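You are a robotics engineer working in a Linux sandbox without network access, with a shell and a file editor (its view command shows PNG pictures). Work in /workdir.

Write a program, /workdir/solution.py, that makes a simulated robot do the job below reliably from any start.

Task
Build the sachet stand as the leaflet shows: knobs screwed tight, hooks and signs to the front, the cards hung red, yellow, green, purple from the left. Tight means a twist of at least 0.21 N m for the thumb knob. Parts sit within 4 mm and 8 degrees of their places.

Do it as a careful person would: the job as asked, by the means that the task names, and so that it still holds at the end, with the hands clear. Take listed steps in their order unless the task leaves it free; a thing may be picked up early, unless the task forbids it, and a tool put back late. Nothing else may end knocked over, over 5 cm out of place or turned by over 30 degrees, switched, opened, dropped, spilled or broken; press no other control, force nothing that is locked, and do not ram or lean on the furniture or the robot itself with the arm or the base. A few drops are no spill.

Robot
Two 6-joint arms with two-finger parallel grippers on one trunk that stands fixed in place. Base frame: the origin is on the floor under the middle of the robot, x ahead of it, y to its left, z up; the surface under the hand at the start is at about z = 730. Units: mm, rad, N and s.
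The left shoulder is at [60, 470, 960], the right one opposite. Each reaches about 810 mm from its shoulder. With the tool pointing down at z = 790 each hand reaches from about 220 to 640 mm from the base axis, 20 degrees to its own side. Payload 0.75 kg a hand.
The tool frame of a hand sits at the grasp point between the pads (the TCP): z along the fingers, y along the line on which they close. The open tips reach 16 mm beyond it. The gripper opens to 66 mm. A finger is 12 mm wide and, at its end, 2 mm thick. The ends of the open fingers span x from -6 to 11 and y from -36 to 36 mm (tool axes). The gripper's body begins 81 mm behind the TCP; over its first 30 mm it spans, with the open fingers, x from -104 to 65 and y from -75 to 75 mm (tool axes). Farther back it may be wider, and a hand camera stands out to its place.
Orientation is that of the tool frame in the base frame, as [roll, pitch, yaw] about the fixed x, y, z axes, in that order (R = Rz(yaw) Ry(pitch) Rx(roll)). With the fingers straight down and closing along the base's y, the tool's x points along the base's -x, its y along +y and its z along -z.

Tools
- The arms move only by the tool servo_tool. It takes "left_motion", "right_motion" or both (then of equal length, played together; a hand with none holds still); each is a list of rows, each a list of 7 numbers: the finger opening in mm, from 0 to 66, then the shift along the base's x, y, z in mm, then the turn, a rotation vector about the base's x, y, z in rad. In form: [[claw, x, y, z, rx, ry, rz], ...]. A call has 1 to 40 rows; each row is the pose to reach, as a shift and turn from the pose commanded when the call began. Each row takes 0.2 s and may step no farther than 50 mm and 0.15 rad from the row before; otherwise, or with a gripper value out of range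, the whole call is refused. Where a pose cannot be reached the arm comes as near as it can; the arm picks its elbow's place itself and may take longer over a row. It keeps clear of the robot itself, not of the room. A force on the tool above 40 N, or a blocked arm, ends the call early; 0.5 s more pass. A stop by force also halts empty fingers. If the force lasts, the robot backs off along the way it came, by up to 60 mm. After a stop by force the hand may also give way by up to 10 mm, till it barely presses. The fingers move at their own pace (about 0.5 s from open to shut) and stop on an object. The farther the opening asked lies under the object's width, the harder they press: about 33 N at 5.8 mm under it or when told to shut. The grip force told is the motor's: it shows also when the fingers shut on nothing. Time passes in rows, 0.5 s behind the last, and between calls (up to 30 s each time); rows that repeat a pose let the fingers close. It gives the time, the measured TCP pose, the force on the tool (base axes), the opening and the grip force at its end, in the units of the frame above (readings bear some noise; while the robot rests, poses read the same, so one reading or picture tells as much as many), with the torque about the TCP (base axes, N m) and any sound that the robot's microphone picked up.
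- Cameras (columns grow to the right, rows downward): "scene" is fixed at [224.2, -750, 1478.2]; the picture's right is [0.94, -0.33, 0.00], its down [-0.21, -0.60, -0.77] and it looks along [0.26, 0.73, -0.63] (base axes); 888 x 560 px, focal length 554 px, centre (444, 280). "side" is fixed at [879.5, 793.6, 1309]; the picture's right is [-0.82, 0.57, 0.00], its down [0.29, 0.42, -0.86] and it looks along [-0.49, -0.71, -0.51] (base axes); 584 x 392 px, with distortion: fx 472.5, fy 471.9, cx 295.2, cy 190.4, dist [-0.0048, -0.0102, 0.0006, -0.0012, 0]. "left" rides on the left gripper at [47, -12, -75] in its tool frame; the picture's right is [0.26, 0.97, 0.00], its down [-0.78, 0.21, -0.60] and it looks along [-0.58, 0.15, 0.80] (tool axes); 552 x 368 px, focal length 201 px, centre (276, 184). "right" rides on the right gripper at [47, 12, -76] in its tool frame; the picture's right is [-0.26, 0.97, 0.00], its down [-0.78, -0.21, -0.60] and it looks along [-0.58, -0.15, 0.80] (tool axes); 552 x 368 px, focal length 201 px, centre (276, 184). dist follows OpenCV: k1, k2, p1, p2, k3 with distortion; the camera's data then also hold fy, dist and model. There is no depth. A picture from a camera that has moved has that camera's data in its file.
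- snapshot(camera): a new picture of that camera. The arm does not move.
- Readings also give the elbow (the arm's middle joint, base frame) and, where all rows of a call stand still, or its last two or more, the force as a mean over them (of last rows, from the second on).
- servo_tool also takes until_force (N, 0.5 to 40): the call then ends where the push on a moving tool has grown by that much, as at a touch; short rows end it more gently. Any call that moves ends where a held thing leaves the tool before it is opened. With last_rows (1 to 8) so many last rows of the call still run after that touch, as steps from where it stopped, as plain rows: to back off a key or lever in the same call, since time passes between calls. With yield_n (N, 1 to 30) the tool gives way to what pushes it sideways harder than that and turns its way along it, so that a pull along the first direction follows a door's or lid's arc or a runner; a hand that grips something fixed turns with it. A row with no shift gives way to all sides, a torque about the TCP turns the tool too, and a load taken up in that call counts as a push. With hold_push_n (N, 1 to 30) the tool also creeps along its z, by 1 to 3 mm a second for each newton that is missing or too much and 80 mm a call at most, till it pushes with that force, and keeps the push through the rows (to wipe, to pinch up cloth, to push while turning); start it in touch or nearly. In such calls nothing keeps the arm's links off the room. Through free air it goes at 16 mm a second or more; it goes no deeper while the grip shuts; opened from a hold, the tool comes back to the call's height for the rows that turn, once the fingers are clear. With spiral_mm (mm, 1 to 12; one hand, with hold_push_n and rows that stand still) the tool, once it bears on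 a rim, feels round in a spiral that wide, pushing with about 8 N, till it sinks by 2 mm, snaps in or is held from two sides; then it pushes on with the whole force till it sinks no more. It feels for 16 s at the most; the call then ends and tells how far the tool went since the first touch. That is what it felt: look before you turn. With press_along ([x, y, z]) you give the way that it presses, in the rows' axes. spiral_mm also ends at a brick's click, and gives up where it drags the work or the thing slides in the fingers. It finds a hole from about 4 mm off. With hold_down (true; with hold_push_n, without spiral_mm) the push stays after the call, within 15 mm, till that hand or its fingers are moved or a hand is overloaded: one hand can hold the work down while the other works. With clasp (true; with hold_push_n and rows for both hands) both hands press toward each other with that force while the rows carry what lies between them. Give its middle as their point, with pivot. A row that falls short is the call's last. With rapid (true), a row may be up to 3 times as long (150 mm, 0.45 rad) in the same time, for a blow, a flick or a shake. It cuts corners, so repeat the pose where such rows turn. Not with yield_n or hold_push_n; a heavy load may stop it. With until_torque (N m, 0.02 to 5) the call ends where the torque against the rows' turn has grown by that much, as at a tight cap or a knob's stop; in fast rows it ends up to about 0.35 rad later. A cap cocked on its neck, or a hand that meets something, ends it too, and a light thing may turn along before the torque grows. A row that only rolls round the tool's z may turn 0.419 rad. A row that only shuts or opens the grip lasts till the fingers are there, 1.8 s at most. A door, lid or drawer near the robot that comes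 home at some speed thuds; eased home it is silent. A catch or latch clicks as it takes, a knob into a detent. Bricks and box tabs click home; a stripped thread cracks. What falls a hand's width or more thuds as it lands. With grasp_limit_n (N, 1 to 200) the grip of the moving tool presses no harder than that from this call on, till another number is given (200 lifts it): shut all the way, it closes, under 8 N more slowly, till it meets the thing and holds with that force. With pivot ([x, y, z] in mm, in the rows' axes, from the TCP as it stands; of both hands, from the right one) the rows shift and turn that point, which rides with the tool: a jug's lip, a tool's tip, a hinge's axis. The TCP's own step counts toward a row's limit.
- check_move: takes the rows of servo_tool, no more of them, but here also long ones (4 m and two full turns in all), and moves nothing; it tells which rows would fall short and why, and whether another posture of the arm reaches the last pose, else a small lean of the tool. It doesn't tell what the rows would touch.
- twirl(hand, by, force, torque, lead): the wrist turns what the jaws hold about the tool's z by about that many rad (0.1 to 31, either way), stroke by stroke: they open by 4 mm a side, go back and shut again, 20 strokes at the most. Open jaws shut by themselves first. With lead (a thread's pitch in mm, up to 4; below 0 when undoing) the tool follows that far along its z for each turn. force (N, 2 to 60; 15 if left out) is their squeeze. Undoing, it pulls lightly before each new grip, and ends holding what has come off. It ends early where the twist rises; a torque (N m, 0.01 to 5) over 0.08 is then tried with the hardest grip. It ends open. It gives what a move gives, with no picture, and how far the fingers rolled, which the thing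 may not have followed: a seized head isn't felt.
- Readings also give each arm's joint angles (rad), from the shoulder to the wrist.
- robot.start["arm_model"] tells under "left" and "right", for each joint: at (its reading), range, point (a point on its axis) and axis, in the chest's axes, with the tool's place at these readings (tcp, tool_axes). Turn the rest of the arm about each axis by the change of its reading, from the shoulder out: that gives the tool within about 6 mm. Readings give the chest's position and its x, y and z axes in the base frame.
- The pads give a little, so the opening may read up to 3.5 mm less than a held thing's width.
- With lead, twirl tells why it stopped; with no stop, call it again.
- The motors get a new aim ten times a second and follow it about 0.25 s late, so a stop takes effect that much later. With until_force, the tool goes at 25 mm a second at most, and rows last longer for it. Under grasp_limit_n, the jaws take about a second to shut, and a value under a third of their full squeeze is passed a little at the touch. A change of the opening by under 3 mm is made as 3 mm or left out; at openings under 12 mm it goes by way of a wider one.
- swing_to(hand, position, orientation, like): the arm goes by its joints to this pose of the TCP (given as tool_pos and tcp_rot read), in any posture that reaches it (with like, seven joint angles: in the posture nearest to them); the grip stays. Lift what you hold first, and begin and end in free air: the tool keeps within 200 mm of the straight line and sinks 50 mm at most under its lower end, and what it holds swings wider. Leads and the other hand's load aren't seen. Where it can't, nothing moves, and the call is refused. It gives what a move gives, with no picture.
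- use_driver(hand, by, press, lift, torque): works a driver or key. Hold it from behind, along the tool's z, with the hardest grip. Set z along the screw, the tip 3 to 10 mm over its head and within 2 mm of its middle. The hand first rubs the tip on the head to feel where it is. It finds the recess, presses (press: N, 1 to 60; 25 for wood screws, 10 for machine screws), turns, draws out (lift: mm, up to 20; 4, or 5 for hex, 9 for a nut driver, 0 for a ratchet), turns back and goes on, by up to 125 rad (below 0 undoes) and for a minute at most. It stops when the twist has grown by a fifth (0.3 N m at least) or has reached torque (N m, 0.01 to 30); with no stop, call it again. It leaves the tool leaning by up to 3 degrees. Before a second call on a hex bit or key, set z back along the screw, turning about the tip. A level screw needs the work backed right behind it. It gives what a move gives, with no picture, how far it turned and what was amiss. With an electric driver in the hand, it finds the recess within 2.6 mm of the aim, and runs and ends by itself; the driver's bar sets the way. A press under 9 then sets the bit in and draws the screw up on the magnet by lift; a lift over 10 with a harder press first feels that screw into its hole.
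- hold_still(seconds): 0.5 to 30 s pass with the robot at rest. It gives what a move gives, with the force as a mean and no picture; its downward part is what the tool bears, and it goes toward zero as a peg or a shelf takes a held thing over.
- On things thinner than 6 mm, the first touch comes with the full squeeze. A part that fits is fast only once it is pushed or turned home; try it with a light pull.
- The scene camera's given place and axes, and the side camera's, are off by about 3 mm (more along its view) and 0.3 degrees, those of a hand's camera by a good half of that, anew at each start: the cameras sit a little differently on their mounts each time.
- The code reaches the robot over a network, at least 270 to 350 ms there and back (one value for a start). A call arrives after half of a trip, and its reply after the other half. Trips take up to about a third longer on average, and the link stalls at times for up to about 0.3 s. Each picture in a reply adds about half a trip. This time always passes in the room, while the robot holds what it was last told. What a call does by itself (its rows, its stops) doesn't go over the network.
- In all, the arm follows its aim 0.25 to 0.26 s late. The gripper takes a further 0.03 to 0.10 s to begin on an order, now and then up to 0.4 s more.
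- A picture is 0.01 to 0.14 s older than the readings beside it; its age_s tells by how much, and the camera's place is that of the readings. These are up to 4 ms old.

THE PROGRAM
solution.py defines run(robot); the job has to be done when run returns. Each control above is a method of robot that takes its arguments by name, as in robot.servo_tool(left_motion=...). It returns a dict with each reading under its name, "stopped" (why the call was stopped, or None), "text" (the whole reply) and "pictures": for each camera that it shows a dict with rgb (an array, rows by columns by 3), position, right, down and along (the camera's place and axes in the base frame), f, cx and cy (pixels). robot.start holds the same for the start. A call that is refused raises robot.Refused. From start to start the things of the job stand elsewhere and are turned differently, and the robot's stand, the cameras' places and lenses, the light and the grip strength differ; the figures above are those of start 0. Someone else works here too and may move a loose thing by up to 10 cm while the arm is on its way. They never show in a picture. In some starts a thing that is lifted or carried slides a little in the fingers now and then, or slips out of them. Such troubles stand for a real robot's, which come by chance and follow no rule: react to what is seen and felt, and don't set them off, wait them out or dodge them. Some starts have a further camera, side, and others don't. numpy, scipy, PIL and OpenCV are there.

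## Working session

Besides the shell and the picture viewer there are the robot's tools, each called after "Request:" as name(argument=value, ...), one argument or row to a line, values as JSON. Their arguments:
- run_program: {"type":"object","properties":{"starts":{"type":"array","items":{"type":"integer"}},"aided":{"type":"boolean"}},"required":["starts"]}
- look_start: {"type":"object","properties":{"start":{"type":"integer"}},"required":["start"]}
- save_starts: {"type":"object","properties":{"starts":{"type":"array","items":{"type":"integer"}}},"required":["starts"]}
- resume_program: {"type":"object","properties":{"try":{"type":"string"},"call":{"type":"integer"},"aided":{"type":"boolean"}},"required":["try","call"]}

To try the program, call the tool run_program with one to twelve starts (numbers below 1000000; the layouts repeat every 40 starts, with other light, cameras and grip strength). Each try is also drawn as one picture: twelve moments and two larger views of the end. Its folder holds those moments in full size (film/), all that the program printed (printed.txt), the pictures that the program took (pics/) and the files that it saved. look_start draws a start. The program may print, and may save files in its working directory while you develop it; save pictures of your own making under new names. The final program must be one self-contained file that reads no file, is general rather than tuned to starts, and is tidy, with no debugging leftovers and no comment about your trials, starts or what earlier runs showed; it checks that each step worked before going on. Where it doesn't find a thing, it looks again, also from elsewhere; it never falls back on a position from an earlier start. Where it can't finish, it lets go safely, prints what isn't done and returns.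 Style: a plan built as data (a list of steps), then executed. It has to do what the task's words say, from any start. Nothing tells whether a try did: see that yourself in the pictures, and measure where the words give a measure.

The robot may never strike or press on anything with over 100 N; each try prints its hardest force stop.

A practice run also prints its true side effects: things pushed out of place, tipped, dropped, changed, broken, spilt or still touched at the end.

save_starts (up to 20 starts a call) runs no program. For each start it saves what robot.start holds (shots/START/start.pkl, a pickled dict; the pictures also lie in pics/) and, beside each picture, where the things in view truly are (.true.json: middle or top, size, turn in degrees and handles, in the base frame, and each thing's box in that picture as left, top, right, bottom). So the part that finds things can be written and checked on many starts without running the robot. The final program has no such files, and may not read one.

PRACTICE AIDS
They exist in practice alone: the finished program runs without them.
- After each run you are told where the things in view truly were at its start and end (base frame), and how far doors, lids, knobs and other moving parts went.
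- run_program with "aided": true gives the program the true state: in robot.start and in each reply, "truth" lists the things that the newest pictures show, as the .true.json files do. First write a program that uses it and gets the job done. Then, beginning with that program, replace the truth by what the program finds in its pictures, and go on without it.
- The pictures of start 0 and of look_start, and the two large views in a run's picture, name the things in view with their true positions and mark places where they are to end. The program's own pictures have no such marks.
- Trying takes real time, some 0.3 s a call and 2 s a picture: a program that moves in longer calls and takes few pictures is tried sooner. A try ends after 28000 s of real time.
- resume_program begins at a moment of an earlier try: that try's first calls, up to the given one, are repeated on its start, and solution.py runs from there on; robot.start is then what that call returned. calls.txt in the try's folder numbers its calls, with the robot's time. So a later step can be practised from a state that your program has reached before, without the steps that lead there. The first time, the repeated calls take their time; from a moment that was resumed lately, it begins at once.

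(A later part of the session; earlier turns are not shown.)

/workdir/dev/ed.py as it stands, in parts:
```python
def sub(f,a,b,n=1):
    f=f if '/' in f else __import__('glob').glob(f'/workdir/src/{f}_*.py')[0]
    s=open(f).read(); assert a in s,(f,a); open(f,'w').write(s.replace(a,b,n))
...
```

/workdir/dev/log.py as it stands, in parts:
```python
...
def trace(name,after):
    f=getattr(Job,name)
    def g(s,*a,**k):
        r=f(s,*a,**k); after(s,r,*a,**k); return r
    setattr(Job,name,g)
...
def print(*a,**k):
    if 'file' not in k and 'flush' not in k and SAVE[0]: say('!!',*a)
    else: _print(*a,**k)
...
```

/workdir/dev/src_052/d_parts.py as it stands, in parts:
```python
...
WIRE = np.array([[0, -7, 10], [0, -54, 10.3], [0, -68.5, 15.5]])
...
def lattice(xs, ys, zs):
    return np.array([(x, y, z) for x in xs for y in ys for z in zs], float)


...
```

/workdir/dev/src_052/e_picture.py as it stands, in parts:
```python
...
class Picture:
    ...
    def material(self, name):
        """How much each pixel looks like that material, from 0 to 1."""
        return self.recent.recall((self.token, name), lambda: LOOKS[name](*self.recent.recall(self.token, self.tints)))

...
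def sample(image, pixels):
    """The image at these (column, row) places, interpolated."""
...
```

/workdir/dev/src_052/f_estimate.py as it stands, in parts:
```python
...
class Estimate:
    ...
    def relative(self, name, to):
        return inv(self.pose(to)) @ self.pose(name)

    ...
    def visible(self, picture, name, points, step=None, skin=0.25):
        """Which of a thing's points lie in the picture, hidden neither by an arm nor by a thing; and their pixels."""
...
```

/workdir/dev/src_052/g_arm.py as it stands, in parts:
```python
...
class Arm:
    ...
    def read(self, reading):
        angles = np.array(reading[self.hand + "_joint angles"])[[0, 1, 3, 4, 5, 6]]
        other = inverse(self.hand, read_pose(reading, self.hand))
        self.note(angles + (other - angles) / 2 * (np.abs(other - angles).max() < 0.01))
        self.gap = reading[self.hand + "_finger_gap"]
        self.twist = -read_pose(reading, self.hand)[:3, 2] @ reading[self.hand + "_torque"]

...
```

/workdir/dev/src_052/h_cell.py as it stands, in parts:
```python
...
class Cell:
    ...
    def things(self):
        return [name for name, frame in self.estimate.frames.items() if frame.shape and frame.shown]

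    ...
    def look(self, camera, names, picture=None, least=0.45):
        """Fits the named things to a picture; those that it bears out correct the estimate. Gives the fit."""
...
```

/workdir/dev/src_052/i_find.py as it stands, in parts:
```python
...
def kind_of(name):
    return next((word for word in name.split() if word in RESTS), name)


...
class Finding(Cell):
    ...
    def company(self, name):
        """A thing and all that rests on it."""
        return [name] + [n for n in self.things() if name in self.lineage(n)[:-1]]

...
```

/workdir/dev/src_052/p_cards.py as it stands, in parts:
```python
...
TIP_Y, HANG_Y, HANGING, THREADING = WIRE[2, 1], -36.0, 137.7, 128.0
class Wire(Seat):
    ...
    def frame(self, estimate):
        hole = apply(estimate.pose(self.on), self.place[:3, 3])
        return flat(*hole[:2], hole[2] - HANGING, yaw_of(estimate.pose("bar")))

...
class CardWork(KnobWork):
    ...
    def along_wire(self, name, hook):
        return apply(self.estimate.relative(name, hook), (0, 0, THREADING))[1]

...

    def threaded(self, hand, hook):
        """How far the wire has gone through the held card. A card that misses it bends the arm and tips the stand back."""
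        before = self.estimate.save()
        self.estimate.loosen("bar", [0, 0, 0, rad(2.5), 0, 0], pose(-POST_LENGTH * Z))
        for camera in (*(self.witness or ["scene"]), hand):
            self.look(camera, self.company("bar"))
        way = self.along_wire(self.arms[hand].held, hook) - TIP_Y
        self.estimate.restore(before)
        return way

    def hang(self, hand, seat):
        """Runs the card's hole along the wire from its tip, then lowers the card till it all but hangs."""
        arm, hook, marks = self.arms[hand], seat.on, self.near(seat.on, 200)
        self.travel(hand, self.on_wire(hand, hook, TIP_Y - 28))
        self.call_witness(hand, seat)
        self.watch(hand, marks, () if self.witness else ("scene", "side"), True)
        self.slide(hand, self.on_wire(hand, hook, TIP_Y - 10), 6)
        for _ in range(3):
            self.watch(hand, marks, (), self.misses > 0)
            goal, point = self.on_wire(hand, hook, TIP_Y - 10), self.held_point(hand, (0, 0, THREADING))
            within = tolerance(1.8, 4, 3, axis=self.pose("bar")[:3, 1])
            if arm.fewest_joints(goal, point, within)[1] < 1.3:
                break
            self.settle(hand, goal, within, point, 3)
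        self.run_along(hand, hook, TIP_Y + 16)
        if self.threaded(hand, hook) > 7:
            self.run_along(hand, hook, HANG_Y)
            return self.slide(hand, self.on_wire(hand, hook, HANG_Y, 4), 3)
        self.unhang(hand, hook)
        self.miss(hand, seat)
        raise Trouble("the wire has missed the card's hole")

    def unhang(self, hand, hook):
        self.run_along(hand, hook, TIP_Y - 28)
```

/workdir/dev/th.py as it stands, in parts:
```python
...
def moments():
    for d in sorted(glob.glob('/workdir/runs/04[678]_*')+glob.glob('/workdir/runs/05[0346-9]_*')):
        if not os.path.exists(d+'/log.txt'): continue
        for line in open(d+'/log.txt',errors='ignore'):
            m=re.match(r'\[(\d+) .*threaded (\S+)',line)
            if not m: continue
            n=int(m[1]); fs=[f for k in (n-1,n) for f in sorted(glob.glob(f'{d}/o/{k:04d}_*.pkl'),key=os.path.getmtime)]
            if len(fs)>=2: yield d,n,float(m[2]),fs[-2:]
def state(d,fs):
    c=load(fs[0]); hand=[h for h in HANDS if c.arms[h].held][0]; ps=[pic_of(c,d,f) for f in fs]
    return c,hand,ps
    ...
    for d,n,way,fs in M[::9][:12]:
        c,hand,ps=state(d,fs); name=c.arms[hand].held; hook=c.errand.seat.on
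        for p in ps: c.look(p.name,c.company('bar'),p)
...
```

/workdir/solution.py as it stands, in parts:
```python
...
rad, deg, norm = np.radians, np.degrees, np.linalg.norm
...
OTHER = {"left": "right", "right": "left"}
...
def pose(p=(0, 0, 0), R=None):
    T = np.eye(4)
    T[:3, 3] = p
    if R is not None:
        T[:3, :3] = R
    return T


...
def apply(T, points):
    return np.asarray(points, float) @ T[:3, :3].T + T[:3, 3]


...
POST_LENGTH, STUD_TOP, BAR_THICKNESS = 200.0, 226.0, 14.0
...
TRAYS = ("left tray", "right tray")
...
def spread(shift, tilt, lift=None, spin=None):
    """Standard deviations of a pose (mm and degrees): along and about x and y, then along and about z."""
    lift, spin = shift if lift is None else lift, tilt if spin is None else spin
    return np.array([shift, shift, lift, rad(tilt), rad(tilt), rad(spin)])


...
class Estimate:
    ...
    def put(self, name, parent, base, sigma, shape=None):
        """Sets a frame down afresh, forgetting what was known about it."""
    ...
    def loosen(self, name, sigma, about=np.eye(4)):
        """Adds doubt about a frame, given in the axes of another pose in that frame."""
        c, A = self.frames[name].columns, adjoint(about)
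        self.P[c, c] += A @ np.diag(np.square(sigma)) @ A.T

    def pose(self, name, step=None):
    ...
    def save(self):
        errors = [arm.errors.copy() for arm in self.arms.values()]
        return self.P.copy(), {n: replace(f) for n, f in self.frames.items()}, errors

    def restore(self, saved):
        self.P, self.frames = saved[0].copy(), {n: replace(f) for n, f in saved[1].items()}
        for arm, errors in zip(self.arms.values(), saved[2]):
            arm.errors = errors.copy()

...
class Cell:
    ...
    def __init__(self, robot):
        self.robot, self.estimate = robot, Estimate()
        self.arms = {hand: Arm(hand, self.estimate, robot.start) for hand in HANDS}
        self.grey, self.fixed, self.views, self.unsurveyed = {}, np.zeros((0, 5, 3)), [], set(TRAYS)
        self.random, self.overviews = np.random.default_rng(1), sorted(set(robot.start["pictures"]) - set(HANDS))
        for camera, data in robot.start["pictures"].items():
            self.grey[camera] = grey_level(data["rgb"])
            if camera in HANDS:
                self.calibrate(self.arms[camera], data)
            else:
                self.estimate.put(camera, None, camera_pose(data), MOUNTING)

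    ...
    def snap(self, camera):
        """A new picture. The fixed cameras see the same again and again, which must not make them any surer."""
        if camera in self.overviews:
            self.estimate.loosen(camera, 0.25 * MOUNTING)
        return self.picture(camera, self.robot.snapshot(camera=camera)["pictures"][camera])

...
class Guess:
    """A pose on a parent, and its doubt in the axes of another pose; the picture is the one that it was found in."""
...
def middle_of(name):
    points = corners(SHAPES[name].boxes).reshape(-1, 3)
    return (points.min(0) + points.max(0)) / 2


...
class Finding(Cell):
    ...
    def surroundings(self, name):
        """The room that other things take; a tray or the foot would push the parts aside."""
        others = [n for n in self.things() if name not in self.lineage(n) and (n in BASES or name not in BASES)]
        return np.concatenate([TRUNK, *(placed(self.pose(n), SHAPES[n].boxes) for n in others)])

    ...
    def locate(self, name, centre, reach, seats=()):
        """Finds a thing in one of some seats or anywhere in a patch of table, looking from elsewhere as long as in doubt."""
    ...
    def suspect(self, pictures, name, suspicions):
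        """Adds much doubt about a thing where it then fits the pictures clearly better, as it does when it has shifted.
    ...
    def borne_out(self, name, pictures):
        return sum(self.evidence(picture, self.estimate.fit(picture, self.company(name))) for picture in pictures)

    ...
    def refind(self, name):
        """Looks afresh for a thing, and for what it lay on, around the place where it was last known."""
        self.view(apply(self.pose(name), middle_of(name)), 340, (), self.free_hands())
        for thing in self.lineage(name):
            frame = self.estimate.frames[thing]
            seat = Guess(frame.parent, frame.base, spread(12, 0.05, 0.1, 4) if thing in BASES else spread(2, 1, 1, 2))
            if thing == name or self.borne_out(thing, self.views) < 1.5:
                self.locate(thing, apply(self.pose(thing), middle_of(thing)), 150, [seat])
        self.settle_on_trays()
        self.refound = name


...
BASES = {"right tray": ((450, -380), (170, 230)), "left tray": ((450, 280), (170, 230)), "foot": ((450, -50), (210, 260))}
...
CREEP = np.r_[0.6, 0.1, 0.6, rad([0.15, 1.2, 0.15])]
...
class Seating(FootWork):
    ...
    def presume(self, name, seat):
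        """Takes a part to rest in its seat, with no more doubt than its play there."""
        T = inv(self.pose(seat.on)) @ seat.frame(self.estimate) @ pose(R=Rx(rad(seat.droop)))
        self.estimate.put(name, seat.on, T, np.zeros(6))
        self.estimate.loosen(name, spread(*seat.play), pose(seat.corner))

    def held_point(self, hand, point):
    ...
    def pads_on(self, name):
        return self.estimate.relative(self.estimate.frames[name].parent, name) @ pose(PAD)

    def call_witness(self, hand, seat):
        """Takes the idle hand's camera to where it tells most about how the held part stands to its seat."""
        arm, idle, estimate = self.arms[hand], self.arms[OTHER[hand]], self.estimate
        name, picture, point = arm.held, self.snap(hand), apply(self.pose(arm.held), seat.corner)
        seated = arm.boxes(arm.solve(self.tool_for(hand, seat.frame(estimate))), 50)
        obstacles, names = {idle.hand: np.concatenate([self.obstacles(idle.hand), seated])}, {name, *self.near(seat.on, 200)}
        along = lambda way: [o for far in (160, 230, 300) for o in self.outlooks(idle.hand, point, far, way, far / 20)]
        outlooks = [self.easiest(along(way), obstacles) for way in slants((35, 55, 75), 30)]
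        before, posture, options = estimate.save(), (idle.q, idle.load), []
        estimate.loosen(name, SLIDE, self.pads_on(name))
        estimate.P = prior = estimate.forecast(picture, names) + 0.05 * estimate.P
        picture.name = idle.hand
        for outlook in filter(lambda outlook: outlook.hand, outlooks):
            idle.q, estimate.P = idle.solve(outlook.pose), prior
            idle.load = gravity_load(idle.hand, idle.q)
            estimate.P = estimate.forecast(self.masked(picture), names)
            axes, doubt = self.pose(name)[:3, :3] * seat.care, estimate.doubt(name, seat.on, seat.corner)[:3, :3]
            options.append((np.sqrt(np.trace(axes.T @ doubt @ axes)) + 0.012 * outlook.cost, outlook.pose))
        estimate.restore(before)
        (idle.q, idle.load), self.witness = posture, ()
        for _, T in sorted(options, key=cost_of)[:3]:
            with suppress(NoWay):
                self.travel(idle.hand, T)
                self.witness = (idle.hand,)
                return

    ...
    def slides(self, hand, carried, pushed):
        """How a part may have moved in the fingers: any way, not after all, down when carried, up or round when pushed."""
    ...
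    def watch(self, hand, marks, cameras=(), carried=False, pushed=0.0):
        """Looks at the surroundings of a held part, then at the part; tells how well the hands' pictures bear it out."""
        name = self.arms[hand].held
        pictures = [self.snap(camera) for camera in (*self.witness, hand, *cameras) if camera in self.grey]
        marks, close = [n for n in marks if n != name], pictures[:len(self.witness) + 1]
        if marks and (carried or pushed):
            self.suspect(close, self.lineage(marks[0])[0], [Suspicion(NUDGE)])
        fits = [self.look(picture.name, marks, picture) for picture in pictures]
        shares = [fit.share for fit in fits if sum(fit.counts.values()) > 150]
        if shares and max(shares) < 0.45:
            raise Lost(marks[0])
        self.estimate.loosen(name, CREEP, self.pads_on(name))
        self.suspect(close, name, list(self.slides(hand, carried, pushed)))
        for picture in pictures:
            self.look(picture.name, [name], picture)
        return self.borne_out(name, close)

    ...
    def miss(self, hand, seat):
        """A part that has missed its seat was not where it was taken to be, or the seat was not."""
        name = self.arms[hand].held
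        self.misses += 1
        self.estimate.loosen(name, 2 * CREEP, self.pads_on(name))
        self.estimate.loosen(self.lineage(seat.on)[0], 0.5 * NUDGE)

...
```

View /workdir/v/a.png

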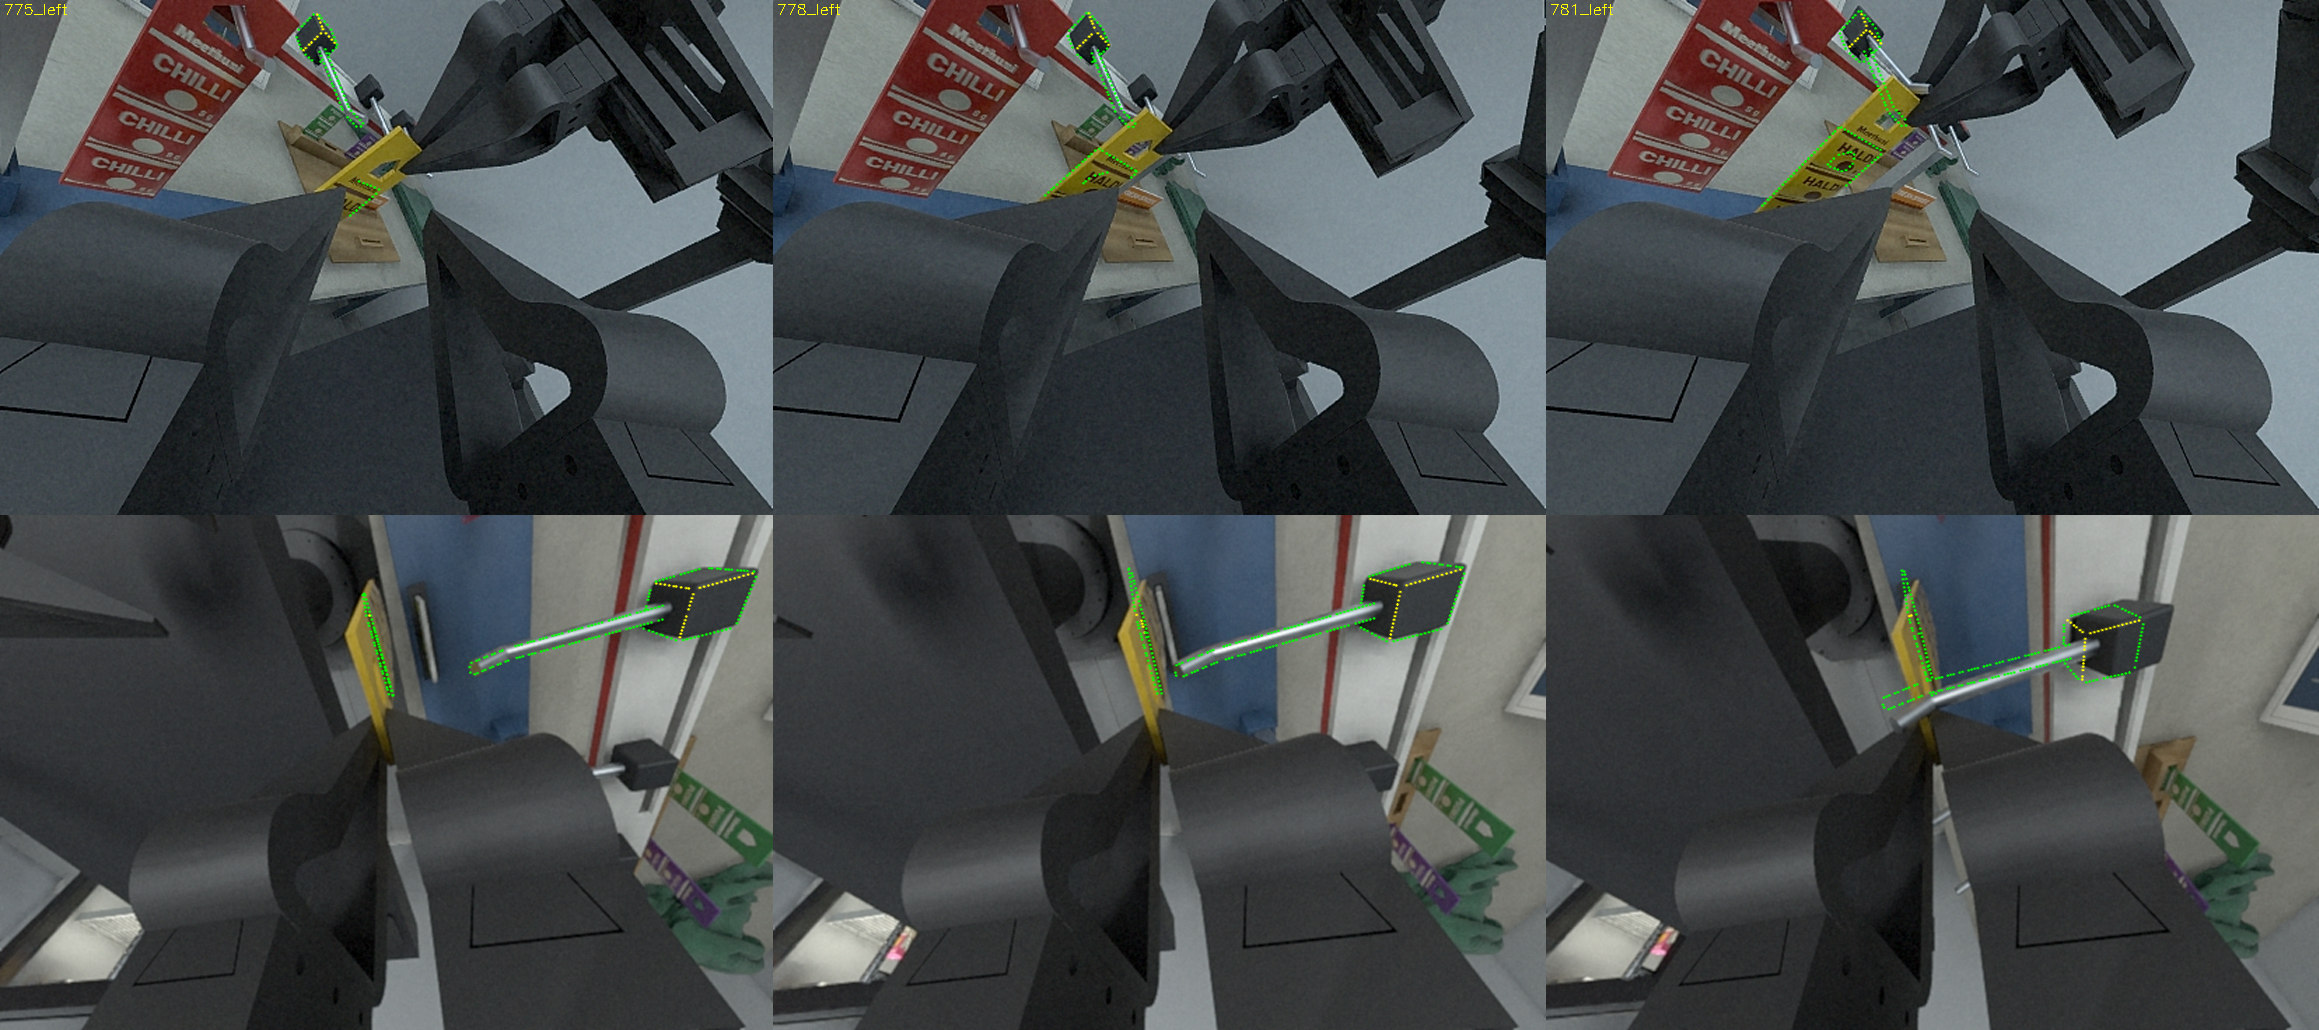

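```bash
cd /workdir/dev; python3 - <<'E'
s=open('th.py').read()
s=s.replace("hook=c.errand.seat.on","hook=hook_of(c,name)")
s=s.replace("def state(","def hook_of(c,name): return min((n for n in c.things() if kind_of(n)=='hook'),key=lambda n:abs(c.estimate.relative(name,n)[0,3]))\ndef state(")
open('th.py','w').write(s)
E
time python3 th.py
```

```text
114
[799 0]   look left z0.8 bar:93/124 p2:82/29 h2:71/18 h3:84/38 (0.2s)
[799 0]   look right z1.9 bar:81/119 p2:81/12 h2:84/30 k2:88/134 (0.3s)
[859 0]   look left z1.4 bar:82/111 red:83/75 p1:95/74 h1:89/28 h2:100/17 h3:93/34 h4:73/46 k1:52/20 k2:87/17 (0.3s)
[859 0]   look right z1.4 bar:59/445 h1:75/140 h2:74/59 (0.2s)
[1063 0]   look left z1.5 bar:95/240 red:78/120 yellow:95/164 p1:84/45 p2:97/75 h1:78/50 h2:80/41 h3:81/16 h4:55/24 (0.3s)
[1063 0]   look right z1.3 bar:86/415 red:20/37 yellow:48/92 p1:91/23 h1:47/68 h2:85/118 h3:8/6 k1:100/7 (0.5s)
[1077 0]   look left z2.3 bar:89/144 red:83/132 yellow:95/163 green:83/166 p1:84/33 h1:75/35 h3:87/16 h4:72/20 k1:70/11 k2:65/59 (0.4s)
[1077 0]   look right z2.5 bar:72/235 green:23/5 p1:75/40 h2:86/144 k1:94/168 (0.6s)
[750 0]   look left z2.0 bar:88/184 p1:50/14 p2:98/82 h1:82/60 h2:58/17 h3:73/45 h4:82/37 k1:90/62 k2:87/38 (0.3s)
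[750 0]   look right z2.0 bar:79/253 p1:82/35 h4:50/126 k1:90/74 (0.2s)
[918 0]   look left z2.0 bar:90/304 red:95/119 p1:62/27 h1:95/32 h2:78/38 h3:64/12 h4:79/35 k1:51/60 (0.3s)
[918 0]   look right z1.4 bar:91/91 p1:92/25 h3:92/26 k2:91/120 (0.2s)
[823 0]   look left z0.9 bar:53/24 red:94/115 p1:96/84 p2:93/116 h1:93/29 h2:62/8 h3:93/15 k1:100/8 (0.2s)
[823 0]   look right z3.5 bar:89/388 red:70/53 p2:89/19 h2:94/127 (0.2s)
[1019 0]   look left z1.7 bar:85/239 red:85/65 p1:95/21 p2:81/109 h1:76/34 h3:76/61 k1:88/21 (0.3s)
[1019 0]   look right z1.5 bar:85/312 red:36/101 p1:84/15 h2:86/29 h4:97/136 (0.3s)
[975 0]   look left z1.3 bar:92/214 red:89/149 yellow:95/107 p1:76/64 p2:30/75 h1:94/19 h2:90/21 h3:68/39 h4:82/42 k1:82/25 k2:70/31 (0.5s)
[975 0]   look right z1.7 bar:81/333 yellow:52/26 p2:51/26 h2:93/128 (0.2s)
[1111 0]   look left z4.1 bar:88/40 red:77/20 yellow:76/43 green:89/69 p2:61/52 h3:43/7 k2:56/43 (0.6s)
[1111 0]   look right z2.4 bar:73/314 green:28/97 p2:93/34 h3:57/114 h4:80/63 (0.4s)
[839 0]   look left z2.4 bar:69/216 p1:75/82 p2:100/19 h1:63/22 h2:79/49 h3:87/53 h4:61/36 k1:71/58 k2:48/40 (0.3s)
[839 0]   look right z1.7 bar:75/219 p2:96/31 h4:89/123 k1:37/70 (0.3s)
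[828 0]   look left z1.3 bar:98/223 red:78/38 p1:86/78 h1:96/45 h2:78/19 h3:92/63 h4:92/54 k1:83/61 (0.3s)
[828 0]   look right z1.5 bar:74/422 h3:94/176 h4:86/38 (0.2s)
real	0m5.487s
user	0m9.489s
sys	0m0.421s
```

View /workdir/v/a.png

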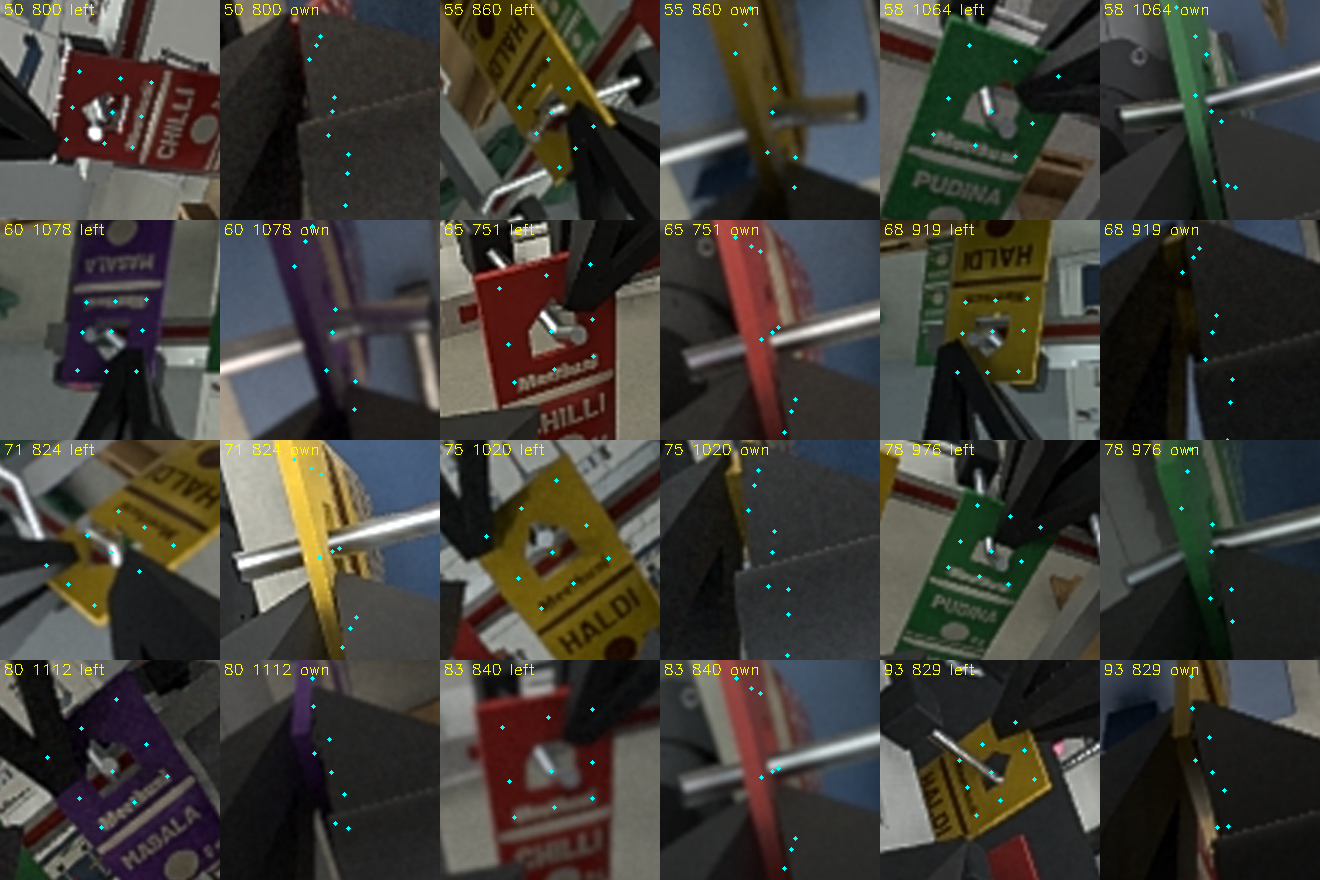

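```bash
cd /workdir/dev; cat > th2.py <<'E'
from th import *
import io,contextlib,multiprocessing as mp
def measure(c,p,name,hook,up=0):
    y=c.along_wire(name,hook); pts=lattice((-16,-11,11,16),[y],WIRE[1,2]+up+np.array([7,12,17]))
    i,px=c.estimate.visible(p,hook,pts,None,2.1)
    return sample(p.material(name.split()[0]),px) if len(i) else np.zeros(0)
def one(m):
    d,n,way,fs=m
    with contextlib.redirect_stdout(io.StringIO()):
        c,hand,ps=state(d,fs); name=c.arms[hand].held; hook=hook_of(c,name)
        fits=[c.look(p.name,c.company('bar'),p) for p in ps]
    p=ps[0]; a=measure(c,p,name,hook); b=measure(c,p,name,hook,22)
    return '%s %4d %-6s %-5s way %4.1f share %.2f/%d n %2d mean %.2f | neg n %2d %.2f'%(d[-11:],n,name[:-5],p.name,way,fits[0].share,sum(fits[0].counts.values()),len(a),a.mean() if len(a) else -1,len(b),b.mean() if len(b) else -1),len(a),a.mean() if len(a) else -1,b.mean() if len(b) else -1,fits[0].share
if __name__=='__main__':
    R_=mp.Pool(6).map(one,list(moments()))
    for r in R_:
        if r[2]<0.6 or r[3]>0.2 or r[4]<0.62 or r[1]<3: print(r[0])
    print(np.percentile([r[1] for r in R_],[0,5,10,25,50]),np.percentile([r[2] for r in R_],[0,5,10,25,50]).round(2),np.percentile([r[4] for r in R_],[0,5,10,25,50]).round(2))
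E
export OMP_NUM_THREADS=1 OPENBLAS_NUM_THREADS=1; nproc; time python3 th2.py
```

```text
1
046_start55  860 yellow left  way 14.7 share 0.85/422 n  2 mean 1.00 | neg n  0 -1.00
046_start55  889 green  left  way 16.6 share 0.81/392 n  1 mean 1.00 | neg n  0 -1.00
047_start68  950 yellow left  way 17.7 share 0.92/392 n  1 mean 1.00 | neg n  4 0.00
047_start71  794 red    left  way 15.5 share 0.97/62 n  2 mean 1.00 | neg n  0 -1.00
047_start71  824 yellow left  way 16.4 share 0.91/399 n  1 mean 1.00 | neg n  3 0.00
047_start74  957 red    left  way 17.0 share 0.74/490 n  6 mean 0.50 | neg n  6 0.00
048_start75  987 red    left  way 15.9 share 0.77/491 n  0 mean -1.00 | neg n  0 -1.00
048_start82  771 purple left  way 16.3 share 0.84/271 n  0 mean -1.00 | neg n  0 -1.00
050_start97  865 red    left  way 15.8 share 0.92/426 n  1 mean 1.00 | neg n  0 -1.00
[0.   1.65 3.   5.   6.  ] [-1.    0.96  1.    1.    1.  ] [0.68 0.75 0.77 0.81 0.85]
real	0m25.447s
user	0m43.495s
sys	0m4.834s
```

```bash
cd /workdir; cat src/g_arm.py; cat dev/t101c.py; grep -n "def forward" -A22 src/b_kinematics.py; grep -a "^77[0-9]\|^ *77[0-9]" runs/052_start101/calls.txt | cut -c1-200 | head -5; cat runs/052_start101/pics/775_left.json
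```

```text
# ---------------------------------------------------------------- one arm: its errors and its friction

OFFSET_DOUBT = rad([1.3, 1.3, 1.6, 3, 3, 3])
FLEX_DOUBT = rad([0, 1.0, 1.0, 0.8, 0.8, 0])
WANDER = rad([0.22, 0.22, 0.28, 0.5, 0.5, 0.5])
USUAL_FRICTION = rad([[0, 0, 0.15, 0], [0, 0, 0.3, 0.8], [0, 0, 0.2, 0.2], [0, 0, 0.15, 0], [0, 0, 0.17, 0], [0, 0, 0.1, 0]])
FRICTION_DOUBT = rad([[.04, 0, .07, 0], [.15, .8, .15, .5], [.12, .5, .1, .15],
                      [.06, .25, .07, 0], [.08, .25, .07, 0], [.05, 0, .05, 0]])
SLIP = rad(0.17)
STIFFNESS = 1000.0 * np.array([150, 140, 150, 55, 60, 14])


def read_pose(reading, hand):
    return pose(reading[hand + "_tool_pos"], Rotation.from_euler("xyz", reading[hand + "_tcp_rot"]).as_matrix())


def camera_pose(data):
    return pose(data["position"], Rotation.from_matrix(np.c_[data["right"], data["down"], data["along"]]).as_matrix())


class Arm:
    """The readings q are off from the true joint angles by errors that the pictures bring to light.

    A moving joint comes to rest short of its command by its sag, plus or minus its play. Both have a fixed part and
    one that grows with the load, and all four are learnt.
    """

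    def __init__(self, hand, estimate, start):
        self.hand, self.tool, self.estimate = hand, hand + " tool", estimate
        self.columns = estimate.grow(np.r_[OFFSET_DOUBT, FLEX_DOUBT, WANDER, 1.5, 1.5, 1.5])
        self.errors = np.zeros(21)
        estimate.arms[self.tool] = self
        self.q, self.load = None, None
        self.read(start)
        self.command, self.in_step = read_pose(start, hand), False
        self.opening, self.held, self.taken, self.grasp = min(self.gap, 66.0), None, None, 0.0
        self.friction, self.friction_doubt = USUAL_FRICTION.copy(), np.array([np.diag(d ** 2) for d in FRICTION_DOUBT])
        self.doubt_sag(0.6)

    def read(self, reading):
        angles = np.array(reading[self.hand + "_joint angles"])[[0, 1, 3, 4, 5, 6]]
        other = inverse(self.hand, read_pose(reading, self.hand))
        self.note(angles + (other - angles) / 2 * (np.abs(other - angles).max() < 0.01))
        self.gap = reading[self.hand + "_finger_gap"]
        self.twist = -read_pose(reading, self.hand)[:3, 2] @ reading[self.hand + "_torque"]

    def note(self, q):
        """Takes a new reading; the farther the joints went, the less is known of their passing errors."""
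        if self.q is not None:
            way = np.abs(q - self.q)
            keep = np.exp(-(way.sum() / 6 + way) / 1.2 - 0.04 * np.minimum(way / rad(0.5), 1) - 0.002)
            rows, P = slice(self.columns.start + 12, self.columns.start + 18), self.estimate.P
            P[rows] *= keep[:, None]
            P[:, rows] *= keep
            P[rows, rows] += np.diag(WANDER ** 2 * (1 - keep ** 2))
            self.errors[12:18] *= keep
        self.q, self.load = q, gravity_load(self.hand, q)

    def deviation(self, load, errors):
        return errors[:6] + errors[6:12] * load + errors[12:18]

    def true_pose(self, step=None):
        errors = self.errors if step is None else self.errors + step[self.columns]
        return shifted(forward(self.hand, self.q + self.deviation(self.load, errors)), errors[18:])

    def twists(self):
        J = jacobian(self.hand, self.q + self.deviation(self.load, self.errors), -self.errors[18:])
        return np.hstack([J, J * self.load, J, np.eye(6)[:, :3]])

    def solve(self, T):
        """The readings at which the tool truly has this pose."""
        q = inverse(self.hand, shifted(T, -self.errors[18:]))
        return q - self.deviation(gravity_load(self.hand, q), self.errors)

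    def pose_at(self, q):
        return shifted(forward(self.hand, q + self.deviation(gravity_load(self.hand, q), self.errors)), self.errors[18:])

    def boxes(self, q, gap):
        """The room that the arm truly takes at these readings; the gripper's boxes come first."""
        upper, fore, tool = links(self.hand, q + self.deviation(self.load, self.errors))[:3]
        parts = [placed(tool, gripper_boxes(gap)), placed(fore, FOREARM_BOXES), placed(upper, UPPER_ARM_BOXES)]
        if self.held:
            parts.append(placed(tool @ self.estimate.relative(self.held, self.tool), SHAPES[self.held].boxes))
        return placed(pose(self.errors[18:]), np.concatenate(parts))

    def lead(self, q, way=0.0):
        """How far beyond these readings the command must lie for joints that go this way; for no way, to hold still."""
        load = gravity_load(self.hand, q)
        sag, loaded_sag, play, loaded_play = self.friction.T
        return sag + loaded_sag * load + way * np.maximum(play + loaded_play * np.abs(load), rad(0.04))

    def pressing(self, point, force):
        """What to add to the joint commands for a point of the tool to press with this force."""
        return jacobian(self.hand, self.q, apply(forward(self.hand, self.q), point))[:3].T @ force / STIFFNESS

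    def doubt_sag(self, degrees):
        """Forgets the fixed part of the sag, which also stands for any error in the command that is on record."""
        self.friction[:, 0], self.friction_doubt[:, 0], self.friction_doubt[:, :, 0] = 0, 0, 0
        self.friction_doubt[:, 0, 0] = FRICTION_DOUBT[:, 0] ** 2 + rad(degrees) ** 2

    def commands(self, path):
        """Joint commands under which the readings follow a path, and the way each joint was going at its end."""
        commands, way = [], np.zeros(6)
        steps = np.diff(path, axis=0, prepend=[self.q])
        moving = np.abs(steps).sum(0) > 0.6 * SLIP
        for q, step in zip(path, steps):
            way = np.where(moving & (np.abs(step) > 1e-5), np.sign(step), way)
            commands.append(q + self.lead(q, way))
        return commands, way

    def learn(self, before, command, way):
        """Corrects the friction figures by where a free move came to rest."""
        travel = self.q - before
        way = np.where((way == 0) & (np.abs(travel) > 0.4 * SLIP), np.sign(travel), way)
        drift = min(np.abs(travel).sum(), 1) * (1 if self.in_step else 5) + 0.15
        for j in range(6):
            C = self.friction_doubt[j] + np.diag([drift * FRICTION_DOUBT[j, 0], 0, 0.2 * FRICTION_DOUBT[j, 2], 0]) ** 2
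            a = np.array([1, self.load[j], way[j], way[j] * abs(self.load[j])])
            misfit = command[j] - self.q[j] - a @ self.friction[j]
            if way[j] and (abs(travel[j]) > 0.4 * SLIP or misfit * way[j] > 0):
                gain = C @ a / (a @ C @ a + SLIP ** 2)
                self.friction[j] += gain * np.clip(misfit, -rad(2), rad(2))
                C = C - np.outer(gain, a @ C)
            self.friction_doubt[j] = C
        if self.in_step:
            self.friction[:, 0] = np.clip(self.friction[:, 0], -2 * FRICTION_DOUBT[:, 0], 2 * FRICTION_DOUBT[:, 0])

    def fewest_joints(self, T, point, tolerance):
        """Readings that bring the tool near a close pose. Each joint that moves slips a little, so few are moved.

        The tolerance is a matrix that scales the misfit of the point and of the turn to one.
        """
        now = self.true_pose()
        wanted = tolerance @ np.r_[apply(T, point) - apply(now, point), difference(now, T)[1]]
        J = tolerance @ jacobian(self.hand, self.q, apply(forward(self.hand, self.q), point))
        best, least = np.zeros(6), wanted @ wanted
        for code in range(1, 64):
            chosen = np.array([code >> j & 1 for j in range(6)], bool)
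            step, K = np.zeros(6), J[:, chosen]
            step[chosen] = np.linalg.solve(K.T @ K + 1e-3 * np.eye(chosen.sum()), K.T @ wanted)
            cost = np.sum((wanted - J @ step) ** 2) + SLIP ** 2 * np.sum(K ** 2)
            if cost < least and np.abs(step[chosen]).min() > 0.8 * SLIP:
                best, least = step, cost
        return self.q + best, float(np.sqrt(wanted @ wanted))
exec(open('/workdir/dev/t100.py').read().split("if __name__=='__main__'")[0])
d='/workdir/runs/052_start101'; c=cell('/workdir/runs/046_start60/s17.pkl',21,(324,-52,-88)); ims=[]
E=c.estimate
for n in ('purple card','green card','header','yellow card'): E.frames[n].shown=False
c.presume('red card',c.seats['red card'])
rng=np.random.default_rng(0)
for n in ('788_left','775_left'):
    b=E.save(); p=pic(c,d,n,'view 0',31); T0=c.pose('view 0'); names=c.company('foot'); res=[]
    for k in range(60):
        T=T0.copy(); T[:3,3]+=rng.normal(0,12,3); T[:3,:3]=turn(rad(rng.normal([2,-4,-6],3.5)))@T[:3,:3]
        E.put('view 0',None,T,spread(6,2)); f=E.fit(p,names,2); res.append((f.share,E.pose('view 0',f.step),T,f))
    res.sort(key=lambda r:-r[0])
    for s,T1,T,f in res[:3]: print(n,'share %.2f'%s,'true-read',(T1-T0)[:3,3].round(1),deg(difference(T0,T1)[1]).round(1),{short(k):(round(f.support[k],2),v) for k,v in f.counts.items() if v>4})
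    s,T1,T,f=res[0]; E.put('view 0',None,T,spread(6,2)); E.accept(f)
    ims.append(label(overlay(E,p,names,k=2),n)); E.restore(b)
grid(ims,2,'/workdir/v/a.png')
31:def forward(hand, q):
32-    return links(hand, q)[2]
33-
34-
35-def jacobian(hand, q, point):
36-    """How each joint shifts a point (base frame) that rides on the tool, and how it turns the tool."""
37-    pivots, axes = links(hand, q)[3:]
38-    return np.vstack([np.cross(axes, point - pivots).T, axes.T])
39-
40-
41-def inverse(hand, T):
42-    """The joint angles for a tool pose, elbow up; the arm is left straight where the pose lies too far."""
43-    s, w = SIDE[hand], T[:3, 3] - HAND * T[:3, 2] - shoulder(hand)
44-    upper, kink = norm(UPPER_ARM), np.arctan2(UPPER_ARM[0], UPPER_ARM[2])
45-    cosine = (w @ w - upper ** 2 - FOREARM ** 2) / (2 * upper * FOREARM)
46-    fold = np.arccos(max(cosine, -1)) if cosine < 1 else 1 - cosine
47-    q1, q3 = np.arctan2(w[1], w[0]), fold + kink
48-    q2 = np.arctan2(np.hypot(w[0], w[1]), w[2]) - np.arctan2(FOREARM * np.sin(fold), upper + FOREARM * np.cos(fold)) - kink
49-    M = (Rz(q1) @ Ry(q2 + q3)).T @ T[:3, :3]
50-    return np.array([s * q1, q2, q3, s * np.arctan2(M[1, 2], M[0, 2]), np.arccos(np.clip(M[2, 2], -1, 1)),
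51-                     s * np.arctan2(M[2, 1], -M[2, 0])])
52-
53-
770 1679.2 s snapshot
771 1683.1 s servo_tool
772 1683.5 s snapshot
773 1688.0 s servo_tool
774 1688.4 s snapshot
{"position": [186.9, 128.6, 1004.6], "right": [-0.2499, -0.4768, 0.8427], "down": [-0.9228, -0.1465, -0.3566], "along": [0.2935, -0.8667, -0.4034], "f": 200.8, "cx": 276.0, "cy": 184.0, "age_s": 0.041}
```

```bash
cd /workdir; cat dev/hooks.py | head -70; python3 - <<'E'
exec(open('/workdir/dev/ed.py').read())
# a part is looked for in its seat as well
sub('h','''        self.grey, self.fixed, self.views, self.unsurveyed = {}, np.zeros((0, 5, 3)), [], set(TRAYS)
''','''        self.grey, self.homes, self.fixed, self.views, self.unsurveyed = {}, {}, np.zeros((0, 5, 3)), [], set(TRAYS)
''')
sub('i','''        """Looks afresh for a thing, and for what it lay on, around the place where it was last known."""''',
'''        """Looks afresh for a thing, and for what it lay on: where it was last known, in its seat, and all around."""''')
sub('i','''            seat = Guess(frame.parent, frame.base, spread(12, 0.05, 0.1, 4) if thing in BASES else spread(2, 1, 1, 2))
            if thing == name or self.borne_out(thing, self.views) < 1.5:
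                self.locate(thing, apply(self.pose(thing), middle_of(thing)), 150, [seat])
''','''            seats = [Guess(frame.parent, frame.base, spread(12, 0.05, 0.1, 4) if thing in BASES else spread(2, 1, 1, 2))]
            seats += [self.homes[thing, frame.parent]] if (thing, frame.parent) in self.homes else []
            if thing == name or self.borne_out(thing, self.views) < 1.5:
                self.locate(thing, apply(self.pose(thing), middle_of(thing)), 150, seats)
''')
sub('l','''        self.estimate.put(name, seat.on, T, np.zeros(6))
        self.estimate.loosen(name, spread(*seat.play), pose(seat.corner))
''','''        self.homes[name, seat.on] = home = Guess(seat.on, T, spread(*seat.play), pose(seat.corner))
        self.estimate.put(name, seat.on, T, np.zeros(6))
        self.estimate.loosen(name, home.doubt, home.about)
''')
# witness
sub('l','''        """Takes the idle hand's camera to where it tells most about how the held part stands to its seat."""''',
'''        """Takes the idle hand's camera to where it tells most about how the held part stands to its seat.

        After a miss it chooses less strictly, so as to look from elsewhere.
        """''')
sub('l','''            options.append((np.sqrt(np.trace(axes.T @ doubt @ axes)) + 0.012 * outlook.cost, outlook.pose))
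''','''            whim = 0.4 * self.random.random() if self.misses else 0
            options.append((np.sqrt(np.trace(axes.T @ doubt @ axes)) + 0.012 * outlook.cost + whim, outlook.pose))
''')
sub('l','''        """Looks at the surroundings of a held part, then at the part; tells how well the hands' pictures bear it out."""''',
'''        """Looks at the surroundings of a held part, then at the part; tells how well the hands' pictures bear it out.

        Only the holding hand's camera can place the part without knowing its own place from the surroundings.
        """''')
sub('l','''        self.estimate.loosen(name, CREEP, self.pads_on(name))
        self.suspect(close, name, list(self.slides(hand, carried, pushed)))
''','''        pictures = [picture for picture, fit in zip(pictures, fits)
                    if picture.name == hand or fit.share > 0.56 or sum(fit.counts.values()) < 100]
        close = [picture for picture in close if picture in pictures]
        self.estimate.loosen(name, CREEP, self.pads_on(name))
        self.suspect(close, name, list(self.slides(hand, carried, pushed)))
''')
s=open('src/p_cards.py').read()
a=s.index('    def threaded'); b=s.index('    def hang')
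s=s[:a]+'''    def threaded(self, hand, hook):
        """Tells whether the wire has gone through the held card's hole.

        A card that meets the wire's tip bends the arm and tips the stand back. One that passes under the wire shows the
        witness none of its colour above it.
        """
        name, before = self.arms[hand].held, self.estimate.save()
        self.estimate.loosen("bar", [0, 0, 0, rad(2.5), 0, 0], pose(-POST_LENGTH * Z))
        picture = self.snap(OTHER[hand] if self.witness else "scene")
        fit = self.look(picture.name, self.company("bar"), picture)
        self.look(hand, self.company("bar"))
        y = self.along_wire(name, hook)
        pixels = self.estimate.visible(picture, hook, ABOVE_WIRE + y * Y, None, 2.1)[1]
        seen = fit.share > 0.55 and sample(picture.material(name.split()[0]), pixels).sum() >= 0.3 * len(pixels)
        self.estimate.restore(before)
        return y > TIP_Y + 7 and (seen or not self.witness)

'''+s[b:]
s=s.replace('''128.0

''','''128.0
ABOVE_WIRE = lattice((-16, -11, 11, 16), [0], (7, 12, 17)) + WIRE[1, 2] * Z

''',1)
s=s.replace("if self.threaded(hand, hook) > 7:","if self.threaded(hand, hook):")
s=s.replace('''        self.unhang(hand, hook)
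        self.miss(hand, seat)
''','''        self.unhang(hand, hook)
        self.estimate.put(arm.held, arm.tool, arm.taken, spread(1, 0.5))
        self.miss(hand, seat)
''')
open('src/p_cards.py','w').write(s)
E
python3 build.py; python3 dev/unused.py; awk 'length>125' solution.py; sed -n 1,12p src/p_cards.py
```

```text
# ======== dev hooks
import pickle,time,os,json,sys
np.set_printoptions(precision=2,suppress=True,linewidth=200)
CAP=[3400]; CALLS=[0]; T0=time.time(); LOG=[]; CLOCK=[0]; TRUTH={}; SAVE=[True]
class Spy:
    def __init__(s,r): s._r=r; s.start=r.start; s.Refused=r.Refused; s._truth(r.start)
    def _truth(s,r):
        t2={}
        for t in r.get('truth') or []: t2.setdefault(t['name'],[]).append(t)
        TRUTH.update(t2)
    def __getattr__(s,n):
        def f(**k):
            if CLOCK[0]>CAP[0]: raise TimeoutError('cap')
            CALLS[0]+=1; r=getattr(s._r,n)(**k); CLOCK[0]=r.get('clock',CLOCK[0]); s._truth(r)
            odd=[l for l in r['text'].split('\n') if not l.startswith(('left_','right_','left joints','right joints','clock','chest','taken','picture','truth','stops so far')) and l.strip()]
            if n!='snapshot' and (r['stopped'] or odd): say('  <%s> %s'%(n,(r['stopped'] or ' / '.join(odd)).replace('; the commanded pose is now the measured one','').replace('stopped in row','row')[:200]),*[o[-42:] for o in odd if 'first touch' in o])
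            return r
        return f
def say(*a): print('[%d %.0f]'%(CALLS[0],CLOCK[0]),*a,flush=True,**({'file':open('log.txt','a')} if SAVE[0] else {}))
def short(n): return n.replace(' card','').replace('left tray','LT').replace('right tray','RT').replace('hook ','h').replace('post ','p').replace('knob ','k')
def overlay(E,pic,names,step=None,k=2,gain=1.3):
    im=np.clip(255*(pic.rgb[:,:,::-1]/255.)**(1/gain),0,255).astype('uint8'); im=cv2.resize(im,None,fx=k,fy=k,interpolation=cv2.INTER_CUBIC)
    eye=inv(E.pose(pic.name,step))
    for n in names:
        s=E.sighting(pic,n,step)
        for (u,v),o in zip(pic.project(apply(eye@E.pose(n,step),s.points)),s.outline):
            cv2.circle(im,(int(round(((u+.5)*k-.5)*16)),int(round(((v+.5)*k-.5)*16))),int(8*min(k,1.6)),(0,255,0) if o else (0,255,255),-1,cv2.LINE_AA,4)
    return im
def dump(cell,name,**extra):
    robot,cell.robot=cell.robot,None
    shapes={n:f.shape for n,f in cell.estimate.frames.items()}
    for f in cell.estimate.frames.values(): f.shape=bool(f.shape)
    frames=cell.estimate.frames; cell.estimate.frames={n:dict(f.__dict__) for n,f in frames.items()}
    d=dict(cell={k:v for k,v in cell.__dict__.items() if k not in('arms','estimate','views','errand','step','placed_by','again','seats')},seats={n:(type(v).__name__,dict(v.__dict__)) for n,v in cell.__dict__.get('seats',{}).items()},P=cell.estimate.P.astype('f4' if 'data' in extra else 'f8'),frames=cell.estimate.frames,arms={h:{k:v for k,v in a.__dict__.items() if k!='estimate'} for h,a in cell.arms.items()},calls=CALLS[0],**extra)
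    pickle.dump(d,open(name,'wb'))
    cell.estimate.frames=frames; cell.robot=robot
    for n,f in frames.items(): f.shape=shapes[n]
def load(name,robot=None,cls=None):
    d=pickle.load(open(name,'rb')); cls=cls or globals().get('Job',Cell); c=cls.__new__(cls); c.__dict__.update(d['cell']); c.robot=robot; c.views=[]; c.errand=None; c.step=None; c.placed_by={}; c.again=[]; c.__dict__.setdefault('unsurveyed',set()); c.__dict__.setdefault('overviews',sorted(set(c.grey)-set(HANDS))); c.seats={n:globals()[k](**v) for n,(k,v) in d.get('seats',{}).items()}; E=c.estimate=Estimate(); E.P=d['P'].astype('f8')
    E.frames={n:Frame(**{**f,'shape':SHAPES[n] if f['shape'] else None}) for n,f in d['frames'].items()}; c.arms={}
    for h,v in d['arms'].items():
        a=c.arms[h]=Arm.__new__(Arm); a.__dict__.update(v); a.estimate=E; E.arms[a.tool]=a
    for a in c.arms.values():
        if a.held and getattr(a,'taken',None) is None: a.taken=E.relative(a.held,a.tool)
    if 'foot' in E.frames and c.__dict__.get('station') is None: c.station=c.foot_state()
    CALLS[0]=d['calls']; c.extra=d; return c
_look,_picture=Cell.look,Cell.picture
def picture_(s,camera,data):
    p=_picture(s,camera,data); p.data={k:v for k,v in data.items()}; p.call=CALLS[0]; return p
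def look_(s,camera,names,picture=None,**k):
    picture=picture or s.snap(camera); t=time.process_time(); tag='%04d_%s'%(picture.call,camera)
    if SAVE[0]:
        os.makedirs('o',exist_ok=True)
        while os.path.exists(f'o/{tag}.pkl'): tag+='x'
        dump(s,f'o/{tag}.pkl',data={k:v for k,v in picture.data.items() if k!='rgb'},names=list(names),camera=camera,call=picture.call)
    fit=_look(s,camera,names,picture,**k)
    say('  look',camera,'z%.1f'%fit.surprise,' '.join('%s:%d/%d'%(short(n),100*fit.support[n],fit.counts[n]) for n in fit.counts if fit.counts[n]>4),'(%.1fs)'%(time.process_time()-t))
    if SAVE[0]: cv2.imwrite(f'o/{tag}.jpg',overlay(s.estimate,picture,names,k=1.5),[1,80])
    return fit
Cell.look,Cell.picture=look_,picture_
def show(T): return '(%.1f %.1f %.1f | %.1f %.1f %.1f)'%(*T[:3,3],*Rotation.from_matrix(T[:3,:3]).as_euler('xyz',degrees=True))
def from_truth(cell):
    E=cell.estimate; T=TRUTH; put=lambda n,p,b,s: E.put(n,p,b,s,SHAPES[n])
    fl=lambda t,z=TABLE: flat(*t['centre'][:2],z,rad(t['yaw']))
    put('foot',None,fl(T['sachet stand foot'][0]),spread(1,.05,.1,.6))
    P=T['square post']; L=flat(*np.mean([p['centre'][:2] for p in P],0),TABLE,rad(P[0]['yaw']))
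    put('left tray',None,L,spread(1,.05,.1,.6)); put('right tray',None,fl(T['spice header'][0]),spread(1,.05,.1,.6))
    for i,x in ((1,-35),(2,35)): put(f'post {i}','left tray',pose((x,0,8)),spread(.4,.5,.1,1))
    for i in range(4): put(f'hook {i+1}','left tray',pose((-30+48*i,-155,22),Rx(rad(3))),spread(.4,1.5,.4,2))
    for i,t in enumerate(T['thumb knob']): put(f'knob {i+1}','left tray',inv(L)@fl(t,TABLE+8),spread(1,.1,.1,2))
3196 lines
[]
never loaded ['_', 'hang', 'lay_bar', 'run']
methods unused ['lay_bar', 'hang']


# ---------------------------------------------------------------- the cards

TIP_Y, HANG_Y, HANGING, THREADING = WIRE[2, 1], -36.0, 137.7, 128.0
ABOVE_WIRE = lattice((-16, -11, 11, 16), [0], (7, 12, 17)) + WIRE[1, 2] * Z


class Wire(Seat):
    """A card's seat on a hook: it hangs plumb, halfway along the wire."""

    def frame(self, estimate):
```

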